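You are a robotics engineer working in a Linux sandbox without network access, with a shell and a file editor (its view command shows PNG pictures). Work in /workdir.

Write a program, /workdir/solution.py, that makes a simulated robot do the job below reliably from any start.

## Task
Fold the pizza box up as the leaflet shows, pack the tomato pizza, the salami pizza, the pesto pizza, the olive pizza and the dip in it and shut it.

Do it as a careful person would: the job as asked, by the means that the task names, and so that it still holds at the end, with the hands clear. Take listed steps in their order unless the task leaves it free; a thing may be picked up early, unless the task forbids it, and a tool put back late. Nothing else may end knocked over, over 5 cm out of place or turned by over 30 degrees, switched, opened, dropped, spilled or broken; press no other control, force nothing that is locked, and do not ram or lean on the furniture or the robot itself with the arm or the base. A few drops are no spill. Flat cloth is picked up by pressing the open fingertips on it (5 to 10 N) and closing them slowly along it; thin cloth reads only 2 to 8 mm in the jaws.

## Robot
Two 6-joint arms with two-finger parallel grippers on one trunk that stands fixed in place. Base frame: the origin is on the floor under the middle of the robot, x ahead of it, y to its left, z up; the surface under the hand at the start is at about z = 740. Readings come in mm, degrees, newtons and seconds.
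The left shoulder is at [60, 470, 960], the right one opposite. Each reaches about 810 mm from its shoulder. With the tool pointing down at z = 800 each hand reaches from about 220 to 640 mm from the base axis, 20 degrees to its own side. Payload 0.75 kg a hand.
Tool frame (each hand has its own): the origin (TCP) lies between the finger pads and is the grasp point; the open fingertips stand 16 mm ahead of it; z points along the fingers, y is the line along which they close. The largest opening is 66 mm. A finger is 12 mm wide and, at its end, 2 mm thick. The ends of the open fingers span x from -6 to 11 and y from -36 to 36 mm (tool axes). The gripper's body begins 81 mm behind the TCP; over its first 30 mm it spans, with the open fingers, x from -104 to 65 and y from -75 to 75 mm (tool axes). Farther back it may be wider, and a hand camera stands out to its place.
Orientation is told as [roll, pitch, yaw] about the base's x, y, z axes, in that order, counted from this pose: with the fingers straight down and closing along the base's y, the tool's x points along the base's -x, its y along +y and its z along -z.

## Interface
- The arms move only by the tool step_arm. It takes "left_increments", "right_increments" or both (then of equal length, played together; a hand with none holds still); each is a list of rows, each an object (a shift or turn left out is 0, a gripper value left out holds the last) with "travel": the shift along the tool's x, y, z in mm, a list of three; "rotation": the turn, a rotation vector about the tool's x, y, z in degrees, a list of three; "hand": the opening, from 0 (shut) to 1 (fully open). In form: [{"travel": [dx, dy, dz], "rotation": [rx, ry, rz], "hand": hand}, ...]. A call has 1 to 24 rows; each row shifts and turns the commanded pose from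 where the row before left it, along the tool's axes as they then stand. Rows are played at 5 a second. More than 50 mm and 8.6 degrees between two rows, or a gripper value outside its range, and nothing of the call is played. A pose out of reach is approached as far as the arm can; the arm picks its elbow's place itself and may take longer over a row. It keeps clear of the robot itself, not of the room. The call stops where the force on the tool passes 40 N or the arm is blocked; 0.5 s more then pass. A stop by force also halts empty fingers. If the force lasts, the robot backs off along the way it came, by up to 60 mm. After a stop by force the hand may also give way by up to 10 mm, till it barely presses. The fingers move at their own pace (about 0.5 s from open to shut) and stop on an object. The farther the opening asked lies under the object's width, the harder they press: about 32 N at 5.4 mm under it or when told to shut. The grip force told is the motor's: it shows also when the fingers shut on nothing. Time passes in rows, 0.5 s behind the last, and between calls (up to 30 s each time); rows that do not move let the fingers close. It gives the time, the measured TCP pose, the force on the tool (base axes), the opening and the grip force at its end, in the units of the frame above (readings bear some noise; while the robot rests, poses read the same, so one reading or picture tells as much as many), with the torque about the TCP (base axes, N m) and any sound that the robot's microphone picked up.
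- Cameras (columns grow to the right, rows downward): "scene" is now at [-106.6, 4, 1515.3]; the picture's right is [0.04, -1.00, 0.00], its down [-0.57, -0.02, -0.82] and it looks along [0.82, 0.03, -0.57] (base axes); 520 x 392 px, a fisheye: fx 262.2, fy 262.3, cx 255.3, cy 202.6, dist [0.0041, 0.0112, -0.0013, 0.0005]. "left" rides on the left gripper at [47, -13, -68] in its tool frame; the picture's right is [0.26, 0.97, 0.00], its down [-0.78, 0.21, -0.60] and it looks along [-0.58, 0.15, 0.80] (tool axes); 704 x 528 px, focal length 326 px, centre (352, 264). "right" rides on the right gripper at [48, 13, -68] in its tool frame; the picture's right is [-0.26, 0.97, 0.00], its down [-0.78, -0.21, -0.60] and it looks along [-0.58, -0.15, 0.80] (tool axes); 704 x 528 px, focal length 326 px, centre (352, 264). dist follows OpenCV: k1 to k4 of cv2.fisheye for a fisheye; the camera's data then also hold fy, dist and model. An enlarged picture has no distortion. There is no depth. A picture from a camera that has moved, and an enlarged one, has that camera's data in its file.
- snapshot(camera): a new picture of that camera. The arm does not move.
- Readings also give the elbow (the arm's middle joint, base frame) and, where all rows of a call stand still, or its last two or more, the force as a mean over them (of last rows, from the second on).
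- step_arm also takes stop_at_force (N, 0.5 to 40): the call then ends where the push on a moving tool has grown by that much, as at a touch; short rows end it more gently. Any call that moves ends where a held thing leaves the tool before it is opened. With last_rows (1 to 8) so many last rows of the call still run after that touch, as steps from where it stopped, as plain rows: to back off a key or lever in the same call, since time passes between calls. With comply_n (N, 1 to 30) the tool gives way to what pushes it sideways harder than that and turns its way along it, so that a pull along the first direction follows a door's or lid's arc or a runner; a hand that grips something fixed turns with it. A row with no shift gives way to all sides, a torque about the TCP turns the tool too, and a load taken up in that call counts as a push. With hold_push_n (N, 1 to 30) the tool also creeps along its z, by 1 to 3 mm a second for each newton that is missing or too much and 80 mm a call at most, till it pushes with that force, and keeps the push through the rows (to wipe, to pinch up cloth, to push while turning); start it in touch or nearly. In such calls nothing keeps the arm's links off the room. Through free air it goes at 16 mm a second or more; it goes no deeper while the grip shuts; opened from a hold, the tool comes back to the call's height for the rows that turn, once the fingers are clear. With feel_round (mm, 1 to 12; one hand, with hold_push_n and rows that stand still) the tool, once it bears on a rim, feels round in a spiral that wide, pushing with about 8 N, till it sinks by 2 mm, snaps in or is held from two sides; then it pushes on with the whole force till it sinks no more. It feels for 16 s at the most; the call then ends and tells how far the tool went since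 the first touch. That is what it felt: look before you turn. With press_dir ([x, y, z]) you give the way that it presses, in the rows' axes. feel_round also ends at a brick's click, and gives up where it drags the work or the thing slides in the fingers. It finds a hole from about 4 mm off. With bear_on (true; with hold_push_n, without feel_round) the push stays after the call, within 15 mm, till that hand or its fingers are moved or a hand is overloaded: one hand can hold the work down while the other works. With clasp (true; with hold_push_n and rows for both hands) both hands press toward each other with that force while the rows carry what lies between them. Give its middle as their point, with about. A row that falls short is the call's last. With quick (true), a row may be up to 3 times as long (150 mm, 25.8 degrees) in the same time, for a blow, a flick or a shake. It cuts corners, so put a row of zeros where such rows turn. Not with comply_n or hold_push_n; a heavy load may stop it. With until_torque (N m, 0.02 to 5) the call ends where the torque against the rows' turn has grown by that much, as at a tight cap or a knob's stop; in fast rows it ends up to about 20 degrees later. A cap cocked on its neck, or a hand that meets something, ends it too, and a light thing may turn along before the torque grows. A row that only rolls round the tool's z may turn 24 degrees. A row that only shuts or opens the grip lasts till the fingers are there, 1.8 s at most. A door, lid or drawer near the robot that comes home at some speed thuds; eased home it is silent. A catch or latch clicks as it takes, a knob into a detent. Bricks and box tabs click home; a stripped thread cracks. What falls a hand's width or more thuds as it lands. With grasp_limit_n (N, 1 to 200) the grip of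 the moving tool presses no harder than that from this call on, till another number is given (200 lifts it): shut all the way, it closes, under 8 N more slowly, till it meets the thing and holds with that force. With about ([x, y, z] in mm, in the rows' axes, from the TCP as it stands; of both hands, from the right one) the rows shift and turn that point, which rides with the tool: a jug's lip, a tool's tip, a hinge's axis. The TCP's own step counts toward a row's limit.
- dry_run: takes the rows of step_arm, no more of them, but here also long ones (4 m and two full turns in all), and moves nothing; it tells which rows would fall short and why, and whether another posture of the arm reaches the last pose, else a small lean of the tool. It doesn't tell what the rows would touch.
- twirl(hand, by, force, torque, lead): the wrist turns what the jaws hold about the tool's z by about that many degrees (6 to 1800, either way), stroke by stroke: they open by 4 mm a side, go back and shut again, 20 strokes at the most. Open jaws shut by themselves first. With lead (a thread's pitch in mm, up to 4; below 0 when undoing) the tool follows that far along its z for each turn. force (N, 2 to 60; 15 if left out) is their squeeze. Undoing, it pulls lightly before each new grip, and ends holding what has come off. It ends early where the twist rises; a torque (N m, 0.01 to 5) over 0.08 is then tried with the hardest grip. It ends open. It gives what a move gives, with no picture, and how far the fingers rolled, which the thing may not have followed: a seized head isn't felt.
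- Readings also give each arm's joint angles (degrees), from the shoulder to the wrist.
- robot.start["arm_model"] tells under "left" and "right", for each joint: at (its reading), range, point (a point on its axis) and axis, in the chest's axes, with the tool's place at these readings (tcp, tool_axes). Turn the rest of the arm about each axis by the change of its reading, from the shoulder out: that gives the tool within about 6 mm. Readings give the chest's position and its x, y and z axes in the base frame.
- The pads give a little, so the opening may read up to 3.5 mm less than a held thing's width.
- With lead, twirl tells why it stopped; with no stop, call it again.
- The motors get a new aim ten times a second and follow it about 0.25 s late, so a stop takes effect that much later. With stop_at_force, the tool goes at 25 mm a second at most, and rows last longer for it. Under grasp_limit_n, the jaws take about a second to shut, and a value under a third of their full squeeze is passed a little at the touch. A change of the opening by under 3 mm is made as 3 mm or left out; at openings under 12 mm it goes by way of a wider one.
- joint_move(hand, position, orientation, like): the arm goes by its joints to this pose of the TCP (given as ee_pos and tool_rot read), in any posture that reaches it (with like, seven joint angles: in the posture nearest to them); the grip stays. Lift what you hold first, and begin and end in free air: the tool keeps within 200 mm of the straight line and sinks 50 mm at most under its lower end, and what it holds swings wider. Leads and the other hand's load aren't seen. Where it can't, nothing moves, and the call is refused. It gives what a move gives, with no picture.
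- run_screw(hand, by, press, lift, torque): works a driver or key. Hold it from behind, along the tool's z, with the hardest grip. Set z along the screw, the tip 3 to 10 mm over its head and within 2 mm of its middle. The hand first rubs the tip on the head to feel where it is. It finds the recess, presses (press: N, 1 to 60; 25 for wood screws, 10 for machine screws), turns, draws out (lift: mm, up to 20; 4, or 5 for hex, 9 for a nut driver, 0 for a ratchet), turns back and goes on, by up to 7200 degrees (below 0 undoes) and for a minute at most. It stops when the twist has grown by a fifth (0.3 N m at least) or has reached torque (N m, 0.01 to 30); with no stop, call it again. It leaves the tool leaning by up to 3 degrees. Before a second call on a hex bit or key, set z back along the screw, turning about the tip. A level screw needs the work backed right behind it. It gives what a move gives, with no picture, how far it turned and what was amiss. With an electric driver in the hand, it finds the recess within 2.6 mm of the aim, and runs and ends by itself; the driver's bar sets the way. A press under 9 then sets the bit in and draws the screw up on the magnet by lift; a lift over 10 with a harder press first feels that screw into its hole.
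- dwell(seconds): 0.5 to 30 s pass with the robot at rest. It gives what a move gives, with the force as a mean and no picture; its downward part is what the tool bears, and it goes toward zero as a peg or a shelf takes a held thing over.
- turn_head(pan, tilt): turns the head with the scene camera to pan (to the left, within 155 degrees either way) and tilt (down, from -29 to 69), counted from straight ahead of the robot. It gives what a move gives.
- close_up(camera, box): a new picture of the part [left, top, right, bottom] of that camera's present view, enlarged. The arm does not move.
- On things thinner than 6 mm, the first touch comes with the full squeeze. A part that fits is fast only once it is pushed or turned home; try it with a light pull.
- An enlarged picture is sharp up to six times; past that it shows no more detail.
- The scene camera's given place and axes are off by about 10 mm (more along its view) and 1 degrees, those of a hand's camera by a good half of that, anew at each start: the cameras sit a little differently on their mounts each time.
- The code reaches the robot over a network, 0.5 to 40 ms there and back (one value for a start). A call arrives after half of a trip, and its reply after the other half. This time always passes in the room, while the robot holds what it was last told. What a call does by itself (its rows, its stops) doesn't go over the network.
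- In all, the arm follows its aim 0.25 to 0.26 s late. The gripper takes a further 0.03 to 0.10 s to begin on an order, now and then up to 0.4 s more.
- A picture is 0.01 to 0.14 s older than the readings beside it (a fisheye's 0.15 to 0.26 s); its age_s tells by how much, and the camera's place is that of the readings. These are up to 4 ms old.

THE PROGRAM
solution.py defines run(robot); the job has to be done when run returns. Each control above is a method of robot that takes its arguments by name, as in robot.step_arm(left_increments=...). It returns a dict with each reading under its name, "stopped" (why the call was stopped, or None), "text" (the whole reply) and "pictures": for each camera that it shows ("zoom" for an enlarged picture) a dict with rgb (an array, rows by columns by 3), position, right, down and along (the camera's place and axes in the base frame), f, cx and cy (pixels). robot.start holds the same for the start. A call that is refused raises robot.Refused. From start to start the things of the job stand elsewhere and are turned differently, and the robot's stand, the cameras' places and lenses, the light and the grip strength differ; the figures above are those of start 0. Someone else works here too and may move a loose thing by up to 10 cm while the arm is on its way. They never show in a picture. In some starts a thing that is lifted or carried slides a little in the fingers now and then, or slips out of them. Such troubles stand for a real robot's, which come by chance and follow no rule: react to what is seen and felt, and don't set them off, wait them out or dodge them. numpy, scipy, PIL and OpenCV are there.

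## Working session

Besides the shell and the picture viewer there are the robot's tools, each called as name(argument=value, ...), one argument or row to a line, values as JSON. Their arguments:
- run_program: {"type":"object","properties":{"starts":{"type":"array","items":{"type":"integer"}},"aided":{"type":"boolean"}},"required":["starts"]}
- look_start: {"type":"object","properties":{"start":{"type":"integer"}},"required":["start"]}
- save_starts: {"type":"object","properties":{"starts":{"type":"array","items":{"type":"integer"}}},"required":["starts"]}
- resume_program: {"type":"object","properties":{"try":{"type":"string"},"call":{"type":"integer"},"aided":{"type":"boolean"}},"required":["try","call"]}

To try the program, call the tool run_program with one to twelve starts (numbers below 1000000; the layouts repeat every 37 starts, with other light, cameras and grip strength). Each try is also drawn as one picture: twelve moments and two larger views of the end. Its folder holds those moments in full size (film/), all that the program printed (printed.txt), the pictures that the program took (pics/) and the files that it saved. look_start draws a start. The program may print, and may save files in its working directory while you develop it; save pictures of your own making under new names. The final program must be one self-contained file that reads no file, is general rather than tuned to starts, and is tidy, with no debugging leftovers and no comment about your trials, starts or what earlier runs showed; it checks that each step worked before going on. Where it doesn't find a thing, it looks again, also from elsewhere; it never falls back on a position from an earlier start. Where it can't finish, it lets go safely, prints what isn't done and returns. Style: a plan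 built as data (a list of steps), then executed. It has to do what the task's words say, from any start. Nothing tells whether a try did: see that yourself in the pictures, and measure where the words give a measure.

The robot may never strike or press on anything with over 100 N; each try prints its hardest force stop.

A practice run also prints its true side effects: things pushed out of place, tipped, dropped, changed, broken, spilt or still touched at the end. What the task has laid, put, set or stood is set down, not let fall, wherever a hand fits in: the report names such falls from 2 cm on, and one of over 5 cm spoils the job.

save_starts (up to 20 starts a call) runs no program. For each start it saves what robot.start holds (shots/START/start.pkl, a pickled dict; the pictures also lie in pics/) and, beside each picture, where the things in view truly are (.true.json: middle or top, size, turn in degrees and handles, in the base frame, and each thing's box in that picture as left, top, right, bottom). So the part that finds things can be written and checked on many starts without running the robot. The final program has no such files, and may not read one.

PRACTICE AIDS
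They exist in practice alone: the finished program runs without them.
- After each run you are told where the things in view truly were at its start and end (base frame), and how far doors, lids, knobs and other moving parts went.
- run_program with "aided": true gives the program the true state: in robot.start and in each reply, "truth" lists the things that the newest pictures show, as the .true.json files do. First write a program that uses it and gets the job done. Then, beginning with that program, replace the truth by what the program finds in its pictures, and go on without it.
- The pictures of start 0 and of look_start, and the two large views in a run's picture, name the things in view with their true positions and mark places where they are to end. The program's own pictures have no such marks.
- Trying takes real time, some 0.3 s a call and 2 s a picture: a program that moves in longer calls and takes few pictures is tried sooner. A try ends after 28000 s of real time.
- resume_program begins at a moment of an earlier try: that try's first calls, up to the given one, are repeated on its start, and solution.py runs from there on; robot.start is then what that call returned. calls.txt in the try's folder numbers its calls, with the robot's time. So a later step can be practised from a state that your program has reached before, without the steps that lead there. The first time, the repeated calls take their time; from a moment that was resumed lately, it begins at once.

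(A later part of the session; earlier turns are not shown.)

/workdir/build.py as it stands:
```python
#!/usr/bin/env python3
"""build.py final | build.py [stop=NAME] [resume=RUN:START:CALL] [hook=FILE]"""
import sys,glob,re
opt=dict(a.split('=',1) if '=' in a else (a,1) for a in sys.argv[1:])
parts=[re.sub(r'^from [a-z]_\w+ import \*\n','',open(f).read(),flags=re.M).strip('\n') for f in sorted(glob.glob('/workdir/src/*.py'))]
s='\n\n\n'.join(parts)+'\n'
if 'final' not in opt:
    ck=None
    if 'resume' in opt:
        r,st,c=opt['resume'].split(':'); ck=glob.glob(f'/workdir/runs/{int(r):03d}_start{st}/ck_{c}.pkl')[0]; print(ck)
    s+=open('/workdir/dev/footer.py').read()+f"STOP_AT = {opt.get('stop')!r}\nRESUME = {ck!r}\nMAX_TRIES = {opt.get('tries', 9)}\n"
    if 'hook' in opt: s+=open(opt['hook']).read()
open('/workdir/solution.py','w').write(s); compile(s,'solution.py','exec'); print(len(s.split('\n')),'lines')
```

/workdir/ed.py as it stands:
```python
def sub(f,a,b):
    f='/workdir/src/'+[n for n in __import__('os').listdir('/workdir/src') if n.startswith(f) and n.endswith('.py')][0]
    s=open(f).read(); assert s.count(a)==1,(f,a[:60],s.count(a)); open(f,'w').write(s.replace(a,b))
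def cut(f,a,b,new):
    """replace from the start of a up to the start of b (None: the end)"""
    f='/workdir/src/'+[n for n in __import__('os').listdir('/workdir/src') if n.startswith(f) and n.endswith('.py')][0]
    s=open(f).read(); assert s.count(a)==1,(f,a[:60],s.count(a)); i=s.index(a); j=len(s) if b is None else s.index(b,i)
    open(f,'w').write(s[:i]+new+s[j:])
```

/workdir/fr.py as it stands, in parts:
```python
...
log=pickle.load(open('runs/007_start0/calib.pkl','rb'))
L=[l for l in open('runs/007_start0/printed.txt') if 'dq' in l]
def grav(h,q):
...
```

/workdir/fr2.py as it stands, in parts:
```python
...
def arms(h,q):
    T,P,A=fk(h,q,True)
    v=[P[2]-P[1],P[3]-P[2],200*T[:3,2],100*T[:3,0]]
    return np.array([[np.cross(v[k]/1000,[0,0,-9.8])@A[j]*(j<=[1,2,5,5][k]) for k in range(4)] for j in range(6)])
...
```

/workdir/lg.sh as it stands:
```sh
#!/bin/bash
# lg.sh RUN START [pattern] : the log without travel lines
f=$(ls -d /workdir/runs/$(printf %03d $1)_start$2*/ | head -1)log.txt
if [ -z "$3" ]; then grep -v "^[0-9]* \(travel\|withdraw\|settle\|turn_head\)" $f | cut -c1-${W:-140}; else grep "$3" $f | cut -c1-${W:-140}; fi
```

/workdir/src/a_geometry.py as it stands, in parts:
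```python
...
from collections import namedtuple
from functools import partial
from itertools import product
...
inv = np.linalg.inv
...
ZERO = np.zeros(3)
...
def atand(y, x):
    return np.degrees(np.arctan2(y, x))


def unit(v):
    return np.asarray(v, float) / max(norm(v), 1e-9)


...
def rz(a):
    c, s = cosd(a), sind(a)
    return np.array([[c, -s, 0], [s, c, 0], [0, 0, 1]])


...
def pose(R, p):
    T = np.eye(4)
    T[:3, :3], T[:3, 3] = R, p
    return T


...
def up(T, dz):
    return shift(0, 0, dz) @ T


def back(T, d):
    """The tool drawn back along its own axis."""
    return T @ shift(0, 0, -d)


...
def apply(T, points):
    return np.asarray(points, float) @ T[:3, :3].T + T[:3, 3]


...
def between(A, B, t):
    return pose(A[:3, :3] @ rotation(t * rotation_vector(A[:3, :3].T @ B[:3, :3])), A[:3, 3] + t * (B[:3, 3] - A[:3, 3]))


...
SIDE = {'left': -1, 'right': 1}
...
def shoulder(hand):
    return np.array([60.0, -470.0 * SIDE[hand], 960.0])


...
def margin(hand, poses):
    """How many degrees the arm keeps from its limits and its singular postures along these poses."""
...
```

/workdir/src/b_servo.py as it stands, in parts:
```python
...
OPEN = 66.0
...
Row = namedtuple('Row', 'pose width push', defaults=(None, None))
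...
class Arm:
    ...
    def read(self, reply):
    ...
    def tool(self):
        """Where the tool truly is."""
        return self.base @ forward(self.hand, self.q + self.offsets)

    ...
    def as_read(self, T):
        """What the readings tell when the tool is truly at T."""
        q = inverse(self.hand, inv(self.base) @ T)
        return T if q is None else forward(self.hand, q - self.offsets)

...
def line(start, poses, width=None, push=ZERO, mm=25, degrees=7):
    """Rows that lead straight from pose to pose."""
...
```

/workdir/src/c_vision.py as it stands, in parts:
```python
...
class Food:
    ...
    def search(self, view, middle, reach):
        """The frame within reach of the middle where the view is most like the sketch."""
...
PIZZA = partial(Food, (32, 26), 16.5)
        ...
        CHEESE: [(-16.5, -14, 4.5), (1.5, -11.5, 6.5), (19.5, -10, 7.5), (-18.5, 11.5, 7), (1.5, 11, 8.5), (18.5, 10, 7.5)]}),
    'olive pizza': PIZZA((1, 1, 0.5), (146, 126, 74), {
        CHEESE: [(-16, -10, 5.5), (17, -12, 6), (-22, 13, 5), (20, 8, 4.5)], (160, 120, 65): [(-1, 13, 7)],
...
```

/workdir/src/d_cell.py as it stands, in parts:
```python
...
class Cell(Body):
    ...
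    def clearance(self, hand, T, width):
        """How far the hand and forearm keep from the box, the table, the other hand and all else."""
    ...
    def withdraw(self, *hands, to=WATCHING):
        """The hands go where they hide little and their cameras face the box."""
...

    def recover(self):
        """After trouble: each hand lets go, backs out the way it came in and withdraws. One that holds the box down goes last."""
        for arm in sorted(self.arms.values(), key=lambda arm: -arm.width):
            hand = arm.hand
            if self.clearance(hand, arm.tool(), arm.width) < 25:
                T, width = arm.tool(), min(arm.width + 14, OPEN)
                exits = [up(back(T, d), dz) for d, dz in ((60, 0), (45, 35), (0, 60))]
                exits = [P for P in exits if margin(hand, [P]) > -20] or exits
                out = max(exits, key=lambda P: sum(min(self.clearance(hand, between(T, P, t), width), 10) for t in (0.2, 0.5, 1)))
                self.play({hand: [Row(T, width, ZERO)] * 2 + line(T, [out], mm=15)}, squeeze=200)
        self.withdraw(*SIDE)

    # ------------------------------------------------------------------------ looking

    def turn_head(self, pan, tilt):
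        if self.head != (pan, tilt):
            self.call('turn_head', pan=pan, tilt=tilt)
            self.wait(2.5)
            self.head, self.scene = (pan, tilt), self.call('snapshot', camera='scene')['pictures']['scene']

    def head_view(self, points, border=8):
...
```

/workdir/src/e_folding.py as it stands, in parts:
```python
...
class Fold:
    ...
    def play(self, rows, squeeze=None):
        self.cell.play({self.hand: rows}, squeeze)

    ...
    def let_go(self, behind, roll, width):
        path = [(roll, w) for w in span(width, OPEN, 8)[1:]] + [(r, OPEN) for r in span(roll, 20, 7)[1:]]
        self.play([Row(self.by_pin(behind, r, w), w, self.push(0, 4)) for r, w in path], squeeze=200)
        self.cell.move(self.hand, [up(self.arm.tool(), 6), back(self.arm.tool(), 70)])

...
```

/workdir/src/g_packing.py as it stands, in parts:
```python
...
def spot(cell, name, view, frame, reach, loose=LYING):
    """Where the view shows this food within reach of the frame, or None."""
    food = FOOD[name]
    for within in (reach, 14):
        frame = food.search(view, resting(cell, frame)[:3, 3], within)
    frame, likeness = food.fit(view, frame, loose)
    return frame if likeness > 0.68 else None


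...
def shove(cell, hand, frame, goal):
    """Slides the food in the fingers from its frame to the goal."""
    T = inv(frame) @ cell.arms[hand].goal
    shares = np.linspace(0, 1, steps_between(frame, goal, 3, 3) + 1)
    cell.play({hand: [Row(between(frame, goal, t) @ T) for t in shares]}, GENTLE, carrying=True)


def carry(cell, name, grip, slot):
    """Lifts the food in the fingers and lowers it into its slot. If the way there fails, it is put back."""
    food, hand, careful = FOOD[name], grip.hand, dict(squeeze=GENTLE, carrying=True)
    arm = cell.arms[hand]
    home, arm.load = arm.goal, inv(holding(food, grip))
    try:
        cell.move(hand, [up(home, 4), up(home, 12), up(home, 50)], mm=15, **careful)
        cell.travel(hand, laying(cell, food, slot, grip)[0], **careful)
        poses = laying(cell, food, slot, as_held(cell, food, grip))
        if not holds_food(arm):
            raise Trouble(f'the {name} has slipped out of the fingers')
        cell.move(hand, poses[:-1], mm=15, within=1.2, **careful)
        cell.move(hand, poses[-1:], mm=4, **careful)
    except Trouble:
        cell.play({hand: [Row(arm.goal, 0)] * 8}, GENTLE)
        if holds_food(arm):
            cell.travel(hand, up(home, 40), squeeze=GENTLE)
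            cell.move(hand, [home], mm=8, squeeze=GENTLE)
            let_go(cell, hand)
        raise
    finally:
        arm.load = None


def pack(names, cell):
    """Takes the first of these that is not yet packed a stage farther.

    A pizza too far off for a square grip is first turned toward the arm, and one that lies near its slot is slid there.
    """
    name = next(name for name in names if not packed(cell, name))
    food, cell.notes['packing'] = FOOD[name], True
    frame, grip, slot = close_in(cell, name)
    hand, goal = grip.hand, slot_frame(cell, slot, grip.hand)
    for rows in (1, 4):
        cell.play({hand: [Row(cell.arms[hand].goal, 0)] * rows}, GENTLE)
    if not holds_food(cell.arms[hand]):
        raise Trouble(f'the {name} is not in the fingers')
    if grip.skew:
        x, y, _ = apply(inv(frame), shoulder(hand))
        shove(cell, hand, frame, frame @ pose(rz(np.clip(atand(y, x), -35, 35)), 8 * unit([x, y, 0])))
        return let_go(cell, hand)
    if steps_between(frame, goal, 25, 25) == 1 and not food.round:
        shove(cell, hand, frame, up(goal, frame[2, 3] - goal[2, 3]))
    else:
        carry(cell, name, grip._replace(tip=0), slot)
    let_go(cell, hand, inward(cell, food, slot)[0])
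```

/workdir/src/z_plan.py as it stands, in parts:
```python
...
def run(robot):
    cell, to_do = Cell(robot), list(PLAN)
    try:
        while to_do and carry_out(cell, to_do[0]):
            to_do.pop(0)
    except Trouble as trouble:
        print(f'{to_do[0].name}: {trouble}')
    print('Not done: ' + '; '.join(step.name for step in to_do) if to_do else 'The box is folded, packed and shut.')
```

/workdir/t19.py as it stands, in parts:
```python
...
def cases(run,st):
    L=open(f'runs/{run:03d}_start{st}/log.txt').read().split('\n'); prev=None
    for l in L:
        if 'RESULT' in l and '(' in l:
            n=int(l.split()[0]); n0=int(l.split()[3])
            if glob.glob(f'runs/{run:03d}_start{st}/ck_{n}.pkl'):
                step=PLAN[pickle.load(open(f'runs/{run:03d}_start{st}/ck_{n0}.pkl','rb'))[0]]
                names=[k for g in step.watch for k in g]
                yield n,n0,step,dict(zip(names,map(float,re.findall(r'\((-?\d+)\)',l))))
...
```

```bash
cd /workdir; python3 - <<'EOF'
from ed import *
sub('c',"PIZZA((1, 1, 0.5), (146, 126, 74)","PIZZA((0.6, 0.6, 1), (146, 126, 74)")
sub('g',"likeness > 0.68","likeness > 0.66")
sub('g','''def carry(cell, name, grip, slot):''','''def nudge(cell, hand, frame):
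    """Draws the food in the fingers a little nearer and turns it toward the arm, as far as the wrist's range allows."""
    arm, (x, y, _) = cell.arms[hand], apply(inv(frame), shoulder(hand))
    goals = [frame @ pose(rz(share * np.clip(atand(y, x), -35, 35)), 8 * unit([x, y, 0])) for share in (1, 0.6, 0.3, 0)]
    ranges = [min(margin(hand, [arm.as_read(T) for T in (arm.goal, goal @ inv(frame) @ arm.goal)]), 2) for goal in goals]
    shove(cell, hand, frame, goals[int(np.argmax(ranges))])


def carry(cell, name, grip, slot):''')
cut('g',"        x, y, _ = apply(inv(frame), shoulder(hand))\n        shove","        return let_go(cell, hand)","        nudge(cell, hand, frame)\n")
cut('d',"    def recover(self):","    # ------------------------------------------------------------------------ looking",'''    def back_out(self, hand):
        """The hand lets go and backs out the way that is most clear."""
        arm = self.arms[hand]
        T, width = arm.tool(), min(arm.width + 14, OPEN)
        exits = [up(back(T, d), dz) for d, dz in ((60, 0), (45, 35), (0, 60))]
        exits = [P for P in exits if margin(hand, [P]) > -20] or exits
        out = max(exits, key=lambda P: sum(min(self.clearance(hand, between(T, P, t), width), 10) for t in (0.2, 0.5, 1)))
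        self.play({hand: [Row(T, width, ZERO)] * 2 + line(T, [out], mm=15)}, squeeze=200)

    def recover(self):
        """After trouble both hands get clear and withdraw. One that holds the box down goes last."""
        for _ in range(4):
            with suppress(Trouble):
                for arm in sorted(self.arms.values(), key=lambda arm: -arm.width):
                    if self.clearance(arm.hand, arm.tool(), arm.width) < 25:
                        self.back_out(arm.hand)
                return self.withdraw(*SIDE)

''')
sub('a',"from functools import partial","from contextlib import suppress\nfrom functools import partial")
sub('z',"""        print(f'{to_do[0].name}: {trouble}')
    print('Not""","""        print(f'{to_do[0].name}: {trouble}')
        cell.recover()
    print('Not""")
EOF
./build.py
```

```text
2269 lines
```

run_program(
  starts=[0,1,3,4],
  aided=true,
)

```text
start 0: the program ran to its end; ended at 1542 s after 932 calls; force stops 0; side effects: none; picture: runs/098_start0/film.png
truly, at the start (base frame, mm): pizza box middle [361.0, -110.0, 741.0], turned -4.0 degrees; tomato pizza middle [613.0, 162.0, 759.0], turned -91.0 degrees; pizza box inside top [361.0, -108.0, 743.0], turned -4.0 degrees; salami pizza middle [606.0, 64.0, 759.0], turned -96.0 degrees; pesto pizza middle [599.0, -34.0, 759.0], turned -92.0 degrees; olive pizza middle [592.0, -131.0, 759.0], turned -97.0 degrees; dip middle [586.0, -222.0, 763.0], turned -94.0 degrees; pizza box lid middle [378.0, 118.0, 741.0], turned to 0.0 degrees (shut 90.0, open 0.0); pizza box left lid wing middle [277.0, 129.0, 741.0], turned to 0.0 degrees (shut 90.0, open 0.0); pizza box front wall middle [352.0, -226.0, 741.0], turned to -0.0 degrees (shut 90.0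, open 0.0); pizza box left side middle [250.0, -101.0, 741.0], turned to 0.0 degrees (shut 90.0, open 0.0); pizza box back wall middle [370.0, 7.0, 741.0], turned to -0.0 degrees (shut 90.0, open 0.0); pizza box left front ear middle [241.0, -218.0, 741.0], turned to -0.0 degrees (shut 90.0, open 0.0); pizza box wall top middle [350.0, -254.0, 741.0], turned to -0.0 degrees (shut 90.0, open 0.0); pizza box left back ear middle [259.0, 15.0, 741.0], turned to 0.0 degrees (shut 90.0, open 0.0); pizza box lid flap middle [387.0, 225.0, 741.0], turned to 0.0 degrees (shut 90.0, open 0.0)
truly, at the end (base frame, mm): pizza box middle [334.0, -38.0, 741.0], turned 3.0 degrees; battery barrel middle [348.0, -447.0, 783.0], turned -90.0 degrees; pizza box wall top middle [339.0, -126.0, 792.0], turned to 83.5 degrees (shut 90.0, open 0.0); microphone handle middle [468.0, -457.0, 792.0], turned -90.0 degrees; pizza box front wall middle [339.0, -130.0, 767.0], turned to 89.5 degrees (shut 90.0, open 0.0); pizza box left front ear middle [281.0, -129.0, 767.0], turned to 89.6 degrees (shut 90.0, open 0.0); pizza box inner wall middle [338.0, -122.0, 768.0], turned to 95.7 degrees (shut 90.0, open 0.0); cell holder middle [348.0, -487.0, 753.0], turned -90.0 degrees; pizza box lid flap middle [338.0, -118.0, 764.0], turned to 85.2 degrees (shut 90.0, open 0.0); pizza box lid middle [334.0, -31.0, 788.0], turned to 94.5 degrees (shut 90.0, open 0.0); pizza box left side middle [247.0, -42.0, 767.0], turned to 89.6 degrees (shut 90.0, open 0.0); pizza box left lid wing middle [253.0, -38.0, 769.0], turned to 92.7 degrees (shut 90.0, open 0.0); pizza box right side middle [421.0, -33.0, 767.0], turned to 89.6 degrees (shut 90.0, open 0.0); pizza box right lid wing middle [413.0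, -29.0, 769.0], turned to 97.2 degrees (shut 90.0, open 0.0); six-sided ring middle [498.0, -542.0, 744.0], turned -90.0 degrees; pizza box back wall middle [329.0, 55.0, 767.0], turned to 87.6 degrees (shut 90.0, open 0.0)
truly, parts that move: pizza box lid turns from 90 (shut) to 0 (open) degrees: 0 at the start, -1.1 to 94.6 on the way, 94.5 at the end; pizza box left lid wing turns from 90 (shut) to 0 (open) degrees: 0 at the start, -0.5 to 155.3 on the way, 92.7 at the end; pizza box front wall turns from 90 (shut) to 0 (open) degrees: -0 at the start, -0.1 to 90.6 on the way, 89.5 at the end; pizza box left side turns from 90 (shut) to 0 (open) degrees: 0 at the start, 0 to 149.3 on the way, 89.6 at the end; pizza box back wall turns from 90 (shut) to 0 (open) degrees: -0 at the start, -0.1 to 90.5 on the way, 87.6 at the end; pizza box left front ear turns from 90 (shut) to 0 (open) degrees: -0 at the start, -40 to 152.1 on the way, 89.6 at the end; pizza box wall top turns from 90 (shut) to 0 (open) degrees: -0 at the start, -0.1 to 84.9 on the way, 83.5 at the end; pizza box left back ear turns from 90 (shut) to 0 (open) degrees: 0 at the start, -39.9 to 152.5 on the way, 89.5 at the end
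calls 932 first not done: None

start 1: the program ran to its end; ended at 1358 s after 819 calls; force stops 0; side effects: none; picture: runs/098_start1/film.png
truly, at the start (base frame, mm): pizza box middle [339.0, -141.0, 741.0], turned 2.0 degrees; tomato pizza middle [591.0, 44.0, 759.0], turned -86.0 degrees; pizza box inside top [339.0, -139.0, 743.0], turned 2.0 degrees; salami pizza middle [594.0, -53.0, 759.0], turned -91.0 degrees; pesto pizza middle [596.0, -151.0, 759.0], turned -87.0 degrees; olive pizza middle [599.0, -249.0, 759.0], turned -92.0 degrees; dip middle [601.0, -340.0, 763.0], turned -89.0 degrees; microphone handle middle [468.0, -557.0, 792.0], turned -90.0 degrees; pizza box lid middle [331.0, 87.0, 741.0], turned to 0.0 degrees (shut 90.0, open 0.0); pizza box back wall middle [335.0, -24.0, 741.0], turned to -0.0 degrees (shut 90.0, open 0.0); pizza box right lid wing middle [433.0, 94.0, 741.0], turned to 0.0 degrees (shut 90.0, open 0.0); battery barrel middle [348.0, -547.0, 783.0], turned -90.0 degrees; pizza box right back ear middle [446.0, -21.0, 741.0], turned to 0.0 degrees (shut 90.0, open 0.0); pizza box inner wall middle [345.0, -314.0, 741.0], turned to 0.0 degrees (shut 90.0, open 0.0); pizza box right front ear middle [454.0, -255.0, 741.0], turned to -0.0 degrees (shut 90.0, open 0.0); pizza box left lid wing middle [230.0, 87.0, 741.0], turned to 0.0 degrees (shut 90.0, open 0.0)
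truly, at the end (base frame, mm): pizza box middle [344.0, -32.0, 741.0], turned 2.0 degrees; pizza box wall top middle [348.0, -121.0, 792.0], turned to 84.5 degrees (shut 90.0, open 0.0); pizza box front wall middle [348.0, -124.0, 767.0], turned to 89.5 degrees (shut 90.0, open 0.0); pizza box left front ear middle [290.0, -123.0, 767.0], turned to 89.6 degrees (shut 90.0, open 0.0); pizza box inner wall middle [348.0, -117.0, 768.0], turned to 94.7 degrees (shut 90.0, open 0.0); pizza box lid flap middle [347.0, -112.0, 764.0], turned to 85.2 degrees (shut 90.0, open 0.0); battery barrel middle [348.0, -547.0, 783.0], turned -90.0 degrees; microphone handle middle [468.0, -557.0, 792.0], turned -90.0 degrees; pizza box lid middle [344.0, -25.0, 788.0], turned to 94.5 degrees (shut 90.0, open 0.0); cell holder middle [348.0, -587.0, 753.0], turned -90.0 degrees; pizza box left side middle [258.0, -36.0, 767.0], turned to 89.6 degrees (shut 90.0, open 0.0); pizza box left lid wing middle [264.0, -31.0, 769.0], turned to 95.5 degrees (shut 90.0, open 0.0); pizza box right side middle [431.0, -29.0, 767.0], turned to 89.6 degrees (shut 90.0, open 0.0); pizza box right lid wing middle [426.0, -25.0, 769.0], turned to 89.3 degrees (shut 90.0, open 0.0); pizza box back wall middle [341.0, 60.0, 767.0], turned to 87.6 degrees (shut 90.0, open 0.0); serving board middle [606.0, -145.0, 745.0], turned -89.0 degrees
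truly, parts that move: pizza box lid turns from 90 (shut) to 0 (open) degrees: 0 at the start, -1.1 to 94.5 on the way, 94.5 at the end; pizza box back wall turns from 90 (shut) to 0 (open) degrees: -0 at the start, -0 to 90.5 on the way, 87.6 at the end; pizza box right lid wing turns from 90 (shut) to 0 (open) degrees: 0 at the start, -0.3 to 158.2 on the way, 89.3 at the end; pizza box right back ear turns from 90 (shut) to 0 (open) degrees: 0 at the start, -34.4 to 152.9 on the way, 89.8 at the end; pizza box inner wall turns from 90 (shut) to 0 (open) degrees: 0 at the start, 0 to 123 on the way, 94.7 at the end; pizza box right front ear turns from 90 (shut) to 0 (open) degrees: -0 at the start, -34.4 to 152 on the way, 89.6 at the end; pizza box left lid wing turns from 90 (shut) to 0 (open) degrees: 0 at the start, 0 to 161.5 on the way, 95.5 at the end; pizza box wall top turns from 90 (shut) to 0 (open) degrees: -0 at the start, -0.1 to 84.7 on the way, 84.5 at the end
calls 819 first not done: None

start 3: the program ran to its end; ended at 1494 s after 887 calls; force stops 0; side effects: none; picture: runs/098_start3/film.png
truly, at the start (base frame, mm): pizza box middle [300.0, 58.0, 741.0], turned -5.0 degrees; tomato pizza middle [552.0, 160.0, 759.0], turned -92.0 degrees; pizza box inside top [300.0, 59.0, 743.0], turned -5.0 degrees; salami pizza middle [544.0, 63.0, 759.0], turned -97.0 degrees; pesto pizza middle [535.0, -35.0, 759.0], turned -93.0 degrees; olive pizza middle [527.0, -132.0, 759.0], turned -98.0 degrees; dip middle [519.0, -223.0, 763.0], turned -95.0 degrees; pizza box inner wall middle [286.0, -115.0, 741.0], turned to 0.0 degrees (shut 90.0, open 0.0); pizza box wall top middle [288.0, -87.0, 741.0], turned to -0.0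 degrees (shut 90.0, open 0.0); pizza box front wall middle [291.0, -59.0, 741.0], turned to -0.0 degrees (shut 90.0, open 0.0); pizza box right front ear middle [402.0, -68.0, 741.0], turned to -0.0 degrees (shut 90.0, open 0.0); pizza box back wall middle [310.0, 174.0, 741.0], turned to -0.0 degrees (shut 90.0, open 0.0); pizza box right back ear middle [421.0, 164.0, 741.0], turned to 0.0 degrees (shut 90.0, open 0.0); pizza box right side middle [411.0, 49.0, 741.0], turned to 0.0 degrees (shut 90.0, open 0.0); pizza box lid middle [319.0, 285.0, 741.0], turned to 0.0 degrees (shut 90.0, open 0.0); battery barrel middle [298.0, -397.0, 783.0], turned -90.0 degrees
truly, at the end (base frame, mm): pizza box middle [338.0, -34.0, 741.0], turned 4.0 degrees; battery barrel middle [298.0, -397.0, 783.0], turned -90.0 degrees; microphone handle middle [418.0, -407.0, 792.0], turned -90.0 degrees; slim battery middle [298.0, -449.0, 769.0], turned 180.0 degrees; cell holder middle [298.0, -437.0, 753.0], turned -90.0 degrees; pizza box wall top middle [343.0, -123.0, 792.0], turned to 87.2 degrees (shut 90.0, open 0.0); slim battery middle [298.0, -489.0, 769.0], turned 180.0 degrees; pizza box front wall middle [343.0, -126.0, 767.0], turned to 89.5 degrees (shut 90.0, open 0.0); pizza box left front ear middle [286.0, -126.0, 767.0], turned to 89.6 degrees (shut 90.0, open 0.0); pizza box inner wall middle [343.0, -119.0, 767.0], turned to 93.3 degrees (shut 90.0, open 0.0); pizza box lid flap middle [343.0, -115.0, 764.0], turned to 83.7 degrees (shut 90.0, open 0.0); six-sided ring middle [448.0, -492.0, 744.0], turned -90.0 degrees; pizza box lid middle [337.0, -27.0, 788.0], turned to 94.5 degrees (shut 90.0, open 0.0); pizza box left side middle [251.0, -40.0, 767.0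], turned to 89.6 degrees (shut 90.0, open 0.0); pizza box left lid wing middle [259.0, -35.0, 769.0], turned to 101.4 degrees (shut 90.0, open 0.0); pizza box right side middle [424.0, -29.0, 767.0], turned to 90.1 degrees (shut 90.0, open 0.0)
truly, parts that move: pizza box inner wall turns from 90 (shut) to 0 (open) degrees: 0 at the start, 0 to 107.6 on the way, 93.3 at the end; pizza box wall top turns from 90 (shut) to 0 (open) degrees: -0 at the start, -0.1 to 97.6 on the way, 87.2 at the end; pizza box front wall turns from 90 (shut) to 0 (open) degrees: -0 at the start, -0.1 to 90.5 on the way, 89.5 at the end; pizza box right front ear turns from 90 (shut) to 0 (open) degrees: -0 at the start, -46 to 151.9 on the way, 89.6 at the end; pizza box back wall turns from 90 (shut) to 0 (open) degrees: -0 at the start, -0 to 90.5 on the way, 87.7 at the end; pizza box right back ear turns from 90 (shut) to 0 (open) degrees: 0 at the start, -45.9 to 150.6 on the way, 89.5 at the end; pizza box right side turns from 90 (shut) to 0 (open) degrees: 0 at the start, 0 to 151 on the way, 90.1 at the end; pizza box lid turns from 90 (shut) to 0 (open) degrees: 0 at the start, -2.1 to 94.5 on the way, 94.5 at the end
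calls 887 first not done: None

start 4: the program ran to its end; ended at 1452 s after 868 calls; force stops 1, the hardest at 40 N; side effects: none; picture: runs/098_start4/film.png
truly, at the start (base frame, mm): pizza box middle [317.0, -108.0, 741.0], turned 17.0 degrees; tomato pizza middle [533.0, 209.0, 759.0], turned -88.0 degrees; pizza box inside top [316.0, -107.0, 743.0], turned 17.0 degrees; salami pizza middle [530.0, 111.0, 759.0], turned -93.0 degrees; pesto pizza middle [528.0, 13.0, 759.0], turned -89.0 degrees; olive pizza middle [526.0, -85.0, 759.0], turned -94.0 degrees; dip middle [524.0, -176.0, 763.0], turned -91.0 degrees; pizza box wall top middle [359.0, -247.0, 741.0], turned to -0.0 degrees (shut 90.0, open 0.0); pizza box inner wall middle [367.0, -274.0, 741.0], turned to 0.0 degrees (shut 90.0, open 0.0); pizza box front wall middle [351.0, -220.0, 741.0], turned to -0.0 degrees (shut 90.0, open 0.0); pizza box right front ear middle [458.0, -188.0, 741.0], turned to -0.0 degrees (shut 90.0, open 0.0); pizza box right lid wing middle [347.0, 143.0, 741.0], turned to 0.0 degrees (shut 90.0, open 0.0); pizza box left front ear middle [244.0, -253.0, 741.0], turned to -0.0 degrees (shut 90.0, open 0.0); pizza box right side middle [424.0, -76.0, 741.0], turned to 0.0 degrees (shut 90.0, open 0.0); pizza box lid middle [250.0, 110.0, 741.0], turned to 0.0 degrees (shut 90.0, open 0.0); pizza box lid flap middle [219.0, 213.0, 741.0], turned to 0.0 degrees (shut 90.0, open 0.0)
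truly, at the end (base frame, mm): pizza box middle [336.0, -36.0, 741.0], turned 2.0 degrees; pizza box wall top middle [339.0, -124.0, 792.0], turned to 85.7 degrees (shut 90.0, open 0.0); battery barrel middle [298.0, -497.0, 783.0], turned -90.0 degrees; pizza box front wall middle [339.0, -128.0, 767.0], turned to 89.4 degrees (shut 90.0, open 0.0); pizza box left front ear middle [282.0, -126.0, 767.0], turned to 89.6 degrees (shut 90.0, open 0.0); pizza box inner wall middle [339.0, -120.0, 767.0], turned to 93.5 degrees (shut 90.0, open 0.0); microphone handle middle [418.0, -507.0, 792.0], turned -90.0 degrees; pizza box lid flap middle [339.0, -116.0, 764.0], turned to 85.2 degrees (shut 90.0, open 0.0); cell holder middle [298.0, -537.0, 753.0], turned -90.0 degrees; pizza box lid middle [336.0, -29.0, 788.0], turned to 94.5 degrees (shut 90.0, open 0.0); pizza box left side middle [249.0, -39.0, 767.0], turned to 89.6 degrees (shut 90.0, open 0.0); pizza box left lid wing middle [256.0, -34.0, 769.0], turned to 96.6 degrees (shut 90.0, open 0.0); pizza box right side middle [423.0, -33.0, 767.0], turned to 89.8 degrees (shut 90.0, open 0.0); pizza box right lid wing middle [418.0, -28.0, 769.0], turned to 89.9 degrees (shut 90.0, open 0.0); six-sided ring middle [448.0, -592.0, 744.0], turned -90.0 degrees; pizza box back wall middle [333.0, 57.0, 767.0], turned to 87.6 degrees (shut 90.0, open 0.0)
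truly, parts that move: pizza box wall top turns from 90 (shut) to 0 (open) degrees: -0 at the start, -0.1 to 89.1 on the way, 85.7 at the end; pizza box inner wall turns from 90 (shut) to 0 (open) degrees: 0 at the start, 0 to 106.2 on the way, 93.5 at the end; pizza box front wall turns from 90 (shut) to 0 (open) degrees: -0 at the start, -0.1 to 90.5 on the way, 89.4 at the end; pizza box right front ear turns from 90 (shut) to 0 (open) degrees: -0 at the start, -36.6 to 152.8 on the way, 89.6 at the end; pizza box right lid wing turns from 90 (shut) to 0 (open) degrees: 0 at the start, 0 to 151.9 on the way, 89.9 at the end; pizza box left front ear turns from 90 (shut) to 0 (open) degrees: -0 at the start, -37.3 to 151.5 on the way, 89.6 at the end; pizza box right side turns from 90 (shut) to 0 (open) degrees: 0 at the start, 0 to 148.8 on the way, 89.8 at the end; pizza box lid turns from 90 (shut) to 0 (open) degrees: 0 at the start, -2.1 to 94.6 on the way, 94.5 at the end
square the near side: stopped in row 3 (right hand): the force on the tool passed its limit at 40 N (the readings are from after the stop); the commanded pose is now the measured one
calls 868 first not done: None
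```

```bash
cd /workdir; for s in 0 1 3 4; do echo "--- $s"; W=110 ./lg.sh 98 $s "RESULT\|END\|REFUSED" | cut -d' ' -f4- ; done
```

```text
--- 0
0 find the blank and learn ok t110
68 raise the far side fs=14(14)  t170
103 raise the far side fs=33(34)  t211
127 raise the far side fs=49(49)  t244
149 raise the far side fs=69(70) ok t280
169 raise the near side ns=22(22)  t369
222 raise the near side ns=42(42)  t405
245 raise the near side ns=62(66) ok t441
265 square the far side fs=86(87) ffe=-11(-11) fbe=-11(-11)  t478
284 square the far side fs=94(94) ffe=-37(-37) fbe=-37(-37) ok t519
303 square the near side ns=89(88) nfe=-18(-18) nbe=-17(-18) ok t584
336 fold in the far front ea fs=88(88) ffe=89(90) ok t638
356 fold in the near front e ns=89(88) nfe=90(89) ok t694
378 fold in the far back ear fs=89(89) fbe=90(90) ok t750
400 fold in the near back ea ns=89(89) nbe=89(90) ok t806
422 lift the inner wall iw=18(18) ok t847
448 raise the front wall fw=49(46) iw=18(19) ok t893
472 roll the inner wall in a fw=91(90) wt=88(84) iw=102(95) ok t973
508 lift the flap flap=27(26) ok t1029
546 raise the back wall and  bw=33(36) lid=3(-1) flap=26(27) ok t1097
581 fold in the far wing bw=34(37) fwg=88(89) flap=18(21)  t1215
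620 fold in the far wing bw=33(36) fwg=97(98) flap=19(21) ok t1267
642 fold in the near wing bw=32(35) nwg=94(93) flap=18(21) ok t1402
691 fold the flap bw=32(34) flap=45(48) ok t1449
709 find the food ok t1475
724 pack the tomato pizza ok t1515
746 pack the salami pizza  t1554
767 pack the salami pizza ok t1593
791 pack the pesto pizza  t1618
807 pack the pesto pizza  t1656
832 pack the pesto pizza ok t1683
847 pack the olive pizza ok t1719
872 pack the dip ok t1751
897 shut the box bw=88(87) lid=92(94) flap=59(85) ok t1834
wt=84 iw=96 bw=87 lid=94 flap=85 fs=90 ffe=90 fbe=90 fwg=97 ns=89 nfe=90 nbe=90 nwg=93 box334,-3
--- 1
0 find the blank and learn ok t111
69 raise the far side fs=12(12)  t171
105 raise the far side fs=31(31)  t209
128 raise the far side fs=45(46)  t244
150 raise the far side fs=69(69) ok t277
171 raise the near side ns=22(22)  t342
208 raise the near side ns=40(40)  t377
229 raise the near side ns=61(65) ok t411
248 square the far side fs=88(88) ffe=-15(-14) fbe=-14(-14) ok t452
270 square the near side ns=88(87) nfe=-12(-12) nbe=-12(-12) ok t492
289 fold in the far front ea fs=87(87) ffe=90(89) ok t547
310 fold in the near front e ns=88(87) nfe=90(88) ok t606
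332 fold in the far back ear fs=87(87) fbe=89(90) ok t681
363 fold in the near back ea ns=88(88) nbe=88(89) ok t736
382 lift the inner wall iw=19(18) ok t774
407 raise the front wall fw=52(46) iw=10(20) ok t823
431 roll the inner wall in a fw=90(89) wt=92(85) iw=100(94) ok t909
472 lift the flap flap=25(26) ok t962
507 raise the back wall and  bw=34(36) lid=3(-1) flap=24(26) ok t1029
538 fold in the far wing bw=34(36) fwg=90(90) flap=15(21) ok t1156
579 fold in the near wing bw=33(36) nwg=97(96) flap=17(20) ok t1276
621 fold the flap bw=33(35) flap=46(48) ok t1322
639 find the food ok t1370
667 pack the tomato pizza ok t1418
694 pack the salami pizza ok t1464
718 pack the pesto pizza ok t1500
742 pack the olive pizza ok t1534
763 pack the dip ok t1577
787 shut the box bw=89(87) lid=91(94) flap=59(85) ok t1668
wt=84 iw=95 bw=87 lid=94 flap=85 fs=90 ffe=90 fbe=90 fwg=89 ns=90 nfe=90 nbe=90 nwg=96 box344,-3
--- 3
0 find the blank and learn ok t110
68 raise the far side fs=14(13)  t172
102 raise the far side fs=31(31)  t209
125 raise the far side fs=44(44)  t244
146 raise the far side fs=67(67) ok t277
166 raise the near side ns=21(21)  t373
218 raise the near side ns=40(40)  t433
253 raise the near side ns=62(66) ok t467
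273 square the far side fs=89(89) ffe=-23(-22) fbe=-22(-22) ok t530
305 square the near side ns=88(88) nfe=-16(-15) nbe=-15(-15) ok t569
324 fold in the far front ea fs=88(88) ffe=89(89) ok t625
344 fold in the near front e ns=89(88) nfe=90(89) ok t701
377 fold in the far back ear fs=87(87) fbe=88(88) ok t755
396 fold in the near back ea ns=89(88) nbe=88(89) ok t812
416 lift the inner wall iw=18(17) ok t852
442 raise the front wall fw=47(46) iw=20(19) ok t894
463 roll the inner wall in a fw=90(89) wt=91(86) iw=100(93) ok t1014
512 lift the flap flap=26(26) ok t1074
550 raise the back wall and  bw=36(36) lid=-0(-1) flap=23(27) ok t1145
584 fold in the far wing bw=36(37) fwg=93(93) flap=18(21) ok t1257
621 fold in the near wing bw=36(36) nwg=86(85) flap=18(20)  t1395
675 fold in the near wing bw=35(36) nwg=103(103) flap=17(20) ok t1450
698 fold the flap bw=35(35) flap=45(47) ok t1497
716 find the food ok t1522
731 pack the tomato pizza ok t1561
753 pack the salami pizza ok t1598
775 pack the pesto pizza ok t1632
798 pack the olive pizza ok t1672
825 pack the dip ok t1709
850 shut the box bw=89(87) lid=91(94) flap=54(84) ok t1788
wt=87 iw=93 bw=87 lid=94 flap=84 fs=90 ffe=90 fbe=90 fwg=93 ns=89 nfe=90 nbe=89 nwg=101 box338,-
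--- 4
0 find the blank and learn ok t108
67 raise the far side fs=13(12)  t170
101 raise the far side fs=30(31)  t204
122 raise the far side fs=53(54)  t242
151 raise the far side fs=74(74) ok t277
170 raise the near side ns=22(22)  t346
207 raise the near side ns=42(42)  t381
228 raise the near side ns=63(68) ok t416
247 square the far side fs=88(88) ffe=-16(-16) fbe=-16(-16) ok t480
281 square the near side ns=78(78) nfe=-5(-5) nbe=-5(-5)  t514
306 square the near side ns=89(88) nfe=-17(-16) nbe=-17(-16) ok t553
325 fold in the far front ea fs=86(87) ffe=90(90) ok t604
343 fold in the near front e ns=89(88) nfe=90(89) ok t658
363 fold in the far back ear fs=86(86) fbe=89(89) ok t709
382 fold in the near back ea ns=89(88) nbe=89(89) ok t787
414 lift the inner wall iw=20(17) ok t825
437 raise the front wall fw=48(48) iw=23(19) ok t867
458 roll the inner wall in a fw=90(89) wt=86(86) iw=106(93) ok t973
500 lift the flap flap=26(27) ok t1030
534 raise the back wall and  bw=35(36) lid=1(-1) flap=25(28) ok t1098
565 fold in the far wing bw=35(37) fwg=90(91) flap=19(22) ok t1211
598 fold in the near wing bw=34(36) nwg=88(87) flap=18(21)  t1345
650 fold in the near wing bw=33(35) nwg=98(98) flap=18(21) ok t1399
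673 fold the flap bw=33(34) flap=46(48) ok t1447
691 find the food ok t1473
706 pack the tomato pizza ok t1517
731 pack the salami pizza ok t1553
754 pack the pesto pizza ok t1594
780 pack the olive pizza ok t1633
807 pack the dip ok t1674
834 shut the box bw=90(87) lid=90(94) flap=59(85) ok t1754
wt=86 iw=94 bw=87 lid=94 flap=85 fs=90 ffe=90 fbe=90 fwg=90 ns=89 nfe=90 nbe=90 nwg=97 box336,-3
```

```bash
cd /workdir; cat > fin.py <<'EOF'
#!/usr/bin/env python3
"""fin.py RUN : per start, the attempts per step, the food's last true places in the box and the end state"""
import sys,glob,re,numpy as np,collections
for d in sorted(glob.glob(f'/workdir/runs/{int(sys.argv[1]):03d}_start*'),key=lambda d:int(d.split('start')[-1])):
    L=open(d+'/log.txt').read().split('\n'); print('==',d.split('/')[-1],open(d+'/printed.txt').read().strip().replace('\n',' / ')[:700])
    n=collections.Counter(re.sub(r' (?:[a-z]+=|box\d).*','',l.split('ATTEMPT ')[1]).strip() for l in L if 'ATTEMPT' in l)
    print('   repeats:',', '.join(f"{k.replace('the ','')} x{v}" for k,v in n.items() if v>1))
    sh=[l for l in L if 'ATTEMPT shut' in l]
    if sh:
        g=lambda k:[float(x) for x in re.search(k+r'(-?\d+,-?\d+,-?\d+,-?\d+,-?\d+)',sh[0]).group(1).split(',')]
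        b=g(' box'); a=np.radians(b[3]); R=np.array([[np.cos(a),np.sin(a)],[-np.sin(a),np.cos(a)]]); out=[]
        head='\n'.join(L[:L.index(sh[0])])
        for k in ('tom','sal','pes','oli','dip'):
            m=re.findall(' '+k+r'(-?\d+,-?\d+,-?\d+,-?\d+,-?\d+)',head)
            if m: f=[float(x) for x in m[-1].split(',')]; p=R@(np.array(f[:2])-b[:2]); out.append(f'{k} {p[0]:.0f},{p[1]:.0f} z{f[2]:.0f} y{(f[3]-b[3])%180-90:.0f} t{f[4]:.0f}')
        print('  ',' | '.join(out))
    print('  ',[l for l in L if ' END ' in l][-1:] )
EOF
python3 fin.py 98; for s in 0 1 3 4; do W=120 ./lg.sh 98 $s "tuck_flap\| shut " | grep -v ==== | sed 's/ w[0-9.]* g[0-9.]*//g' | cut -c1-110 | tail -n +4; echo; done
```

```text
== 098_start0 calls 932 first not done: None
   repeats: raise far side x4, raise near side x3, square far side x2, fold in far wing x2, pack salami pizza x2, pack pesto pizza x3
   tom 45,53 z752 y0 t0 | sal -44,51 z752 y-1 t0 | pes -41,-44 z752 y1 t0 | oli 46,-42 z752 y0 t0 | dip 0,7 z756 y31 t0
   ['932 END fw=90 wt=84 iw=96 bw=87 lid=94 flap=85 fs=90 ffe=90 fbe=90 fwg=97 ns=89 nfe=90 nbe=90 nwg=93 box334,-38,741,3,0']
== 098_start1 calls 819 first not done: None
   repeats: raise far side x4, raise near side x3
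   tom 46,52 z752 y1 t0 | sal -44,-45 z752 y0 t0 | pes 46,-44 z752 y0 t0 | oli -47,43 z752 y-2 t0 | dip 3,5 z756 y-33 t0
   ['819 END fw=90 wt=84 iw=95 bw=87 lid=94 flap=85 fs=90 ffe=90 fbe=90 fwg=89 ns=90 nfe=90 nbe=90 nwg=96 box344,-32,741,2,0']
== 098_start3 calls 887 first not done: None
   repeats: raise far side x4, raise near side x3, fold in near wing x2
   tom 44,51 z752 y1 t0 | sal -45,52 z752 y0 t0 | pes -46,-46 z752 y1 t0 | oli 44,-44 z752 y-1 t0 | dip -3,3 z756 y27 t0
   ['887 END fw=90 wt=87 iw=93 bw=87 lid=94 flap=84 fs=90 ffe=90 fbe=90 fwg=93 ns=89 nfe=90 nbe=89 nwg=101 box338,-34,741,4,0']
== 098_start4 square the near side: stopped in row 3 (right hand): the force on the tool passed its limit at 40 N (the readings are from after the stop); the commanded pose is now the measured one / calls 868 first not done: None
   repeats: raise far side x4, raise near side x3, square near side x2, fold in near wing x2
   tom 44,53 z752 y0 t0 | sal -44,52 z752 y-1 t0 | pes 44,-44 z752 y0 t0 | oli -44,-44 z752 y-1 t0 | dip -1,4 z756 y31 t0
   ['868 END fw=89 wt=86 iw=94 bw=87 lid=94 flap=85 fs=90 ffe=90 fbe=90 fwg=90 ns=89 nfe=90 nbe=90 nwg=97 box336,-36,741,2,0']
915 tuck_flap l:e[ 1.9 -2.4  5.3] F[-3.  4.  4.] r:e[-0.3  1.7  1. ] F[ 1. -2.  2.] lid=63 flap=97
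916 tuck_flap l:e[ 2.1 -2.6  4.5] F[ 0.  4. 16.] lid=67 flap=101 
917 tuck_flap l:e[ 2.  -2.6  5.4] F[-2.  5. 17.] lid=70 flap=104 
918 tuck_flap l:e[ 1.2 -0.3 -2.2] F[-1.  2. 14.] flap=105 box335,-42,741,3,0 tom378,14,752,-88,0 sal290,8,752
919 tuck_flap l:e[-0.8  0.7 -2.6] F[ 3. -2.  1.] bw=86 lid=87 flap=95 box334,-39,741,3,0 tom377,17,752,-88,0 
920 tuck_flap r:e[ 0.1  1.3 -0.3] F[ 2.  2. -2.] flap=91 box334,-38,741,3,0 tom376,18,752,-87,0 sal288,11,752
921 tuck_flap r:e[-1.1 -0.6 -0.2] F[-3. -2.  1.]  
922 shut r:e[-1.7 -1.7 -6.2] F[ 0. -1.  9.] flap=85 
923 shut  
924 shut l:e[-1.7 -0.9 -1. ] F[ 2. -3. -2.] bw=87 lid=95 

802 tuck_flap l:e[ 1.6 -2.   4.7] F[-2.  5.  5.] r:e[ 0.4  1.3 -1.1] F[ 1. -1.  1.] lid=64 flap=98
803 tuck_flap l:e[ 1.7 -2.1  4.4] F[-3.  6. 16.] lid=68 flap=101 
804 tuck_flap l:e[ 1.6 -1.   1.8] F[-1.  6. 16.] bw=88 lid=77 flap=103 pes391,-76,752,-88,0 oli296,7,752,-89,
805 tuck_flap l:e[ 1.1 -0.2 -3.1] F[-1.  4. 14.] flap=104 
806 tuck_flap l:e[ 0.7 -0.3 -2.8] F[ 3. -1.  3.] bw=87 lid=88 flap=97 box344,-33,741,2,0 tom388,22,752,-87,0 
807 tuck_flap r:e[ 1.1  1.  -0. ] F[ 3.  2. -1.] flap=90 box344,-32,741,2,0 dip347,-27,756,60,0 
808 tuck_flap r:e[ 0.2 -0.8 -2.9] F[-3. -2.  1.]  
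809 shut r:e[-0.7 -1.5 -6.2] F[3. 1. 6.] flap=85 
810 shut  
811 shut l:e[-0.4 -1.6 -0.9] F[ 2. -3. -1.] lid=94 

869 tuck_flap l:e[ 2.6 -1.7  6. ] F[-2.  5.  6.] r:e[-1.3  0.1  1.4] F[ 1. -2.  1.] lid=62 flap=94
870 tuck_flap l:e[ 2.7 -1.6  7.5] F[-3.  6. 16.] lid=64 flap=96 
871 tuck_flap l:e[ 2.8 -1.8  8.2] F[-2.  6. 19.] lid=67 flap=100 
872 tuck_flap l:e[ 2.5 -1.2  4.9] F[-2.  5. 18.] bw=88 lid=77 flap=104 tom381,14,752,-86,0 
873 tuck_flap l:e[-1.6  3.7 -8.2] F[ 1.  2. 13.] wt=87 bw=90 flap=84 box338,-34,741,4,0 tom378,19,752,-85,0 s
874 tuck_flap l:e[-3.3  2.8 -6. ] F[ 2. -3. -1.]  
875 tuck_flap r:e[-1.1  1.   1.5] F[ 2.  2. -2.] bw=87 lid=94 
876 tuck_flap r:e[-1.7 -1.9 -0. ] F[-2. -3. -0.]  
877 shut r:e[-4.1 -2.9 -5.7] F[1. 2. 6.]  
878 shut oli385,-77,752,-87,0 
879 shut l:e[ 0.3 -0.7  1.3] F[ 1. -3. -2.] nwg=101 

851 tuck_flap l:e[ 1.5 -2.1  5.9] F[-3.  7.  7.] r:e[-1.5 -0.2 -1.4] F[ 1. -2.  0.] lid=62 flap=93
852 tuck_flap l:e[ 1.1 -2.4  4.5] F[-2.  4. 15.] lid=68 flap=99 
853 tuck_flap l:e[ 1.3 -2.4  5.3] F[-2.  5. 17.] lid=71 flap=101 
854 tuck_flap l:e[-0.5  1.6 -5.3] F[-0.  3. 13.] flap=90 box336,-37,741,2,0 tom379,18,752,-88,0 sal290,14,752
855 tuck_flap l:e[-2.3  1.7 -5. ] F[ 2. -3. -0.] bw=92 flap=89 box336,-36,741,2,0 sal290,15,752,-89,0 pes381,
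856 tuck_flap r:e[0.4 1.  0.6] F[ 2.  2. -2.] bw=87 lid=90 
857 tuck_flap r:e[-1.3 -0.8 -2.5] F[-2. -3. -0.]  
858 shut r:e[-1.7 -2.3 -6.3] F[2. 0. 8.] flap=85 
859 shut  
860 shut l:e[-0.6  0.1  0.6] F[ 2. -3. -2.] lid=95 
```

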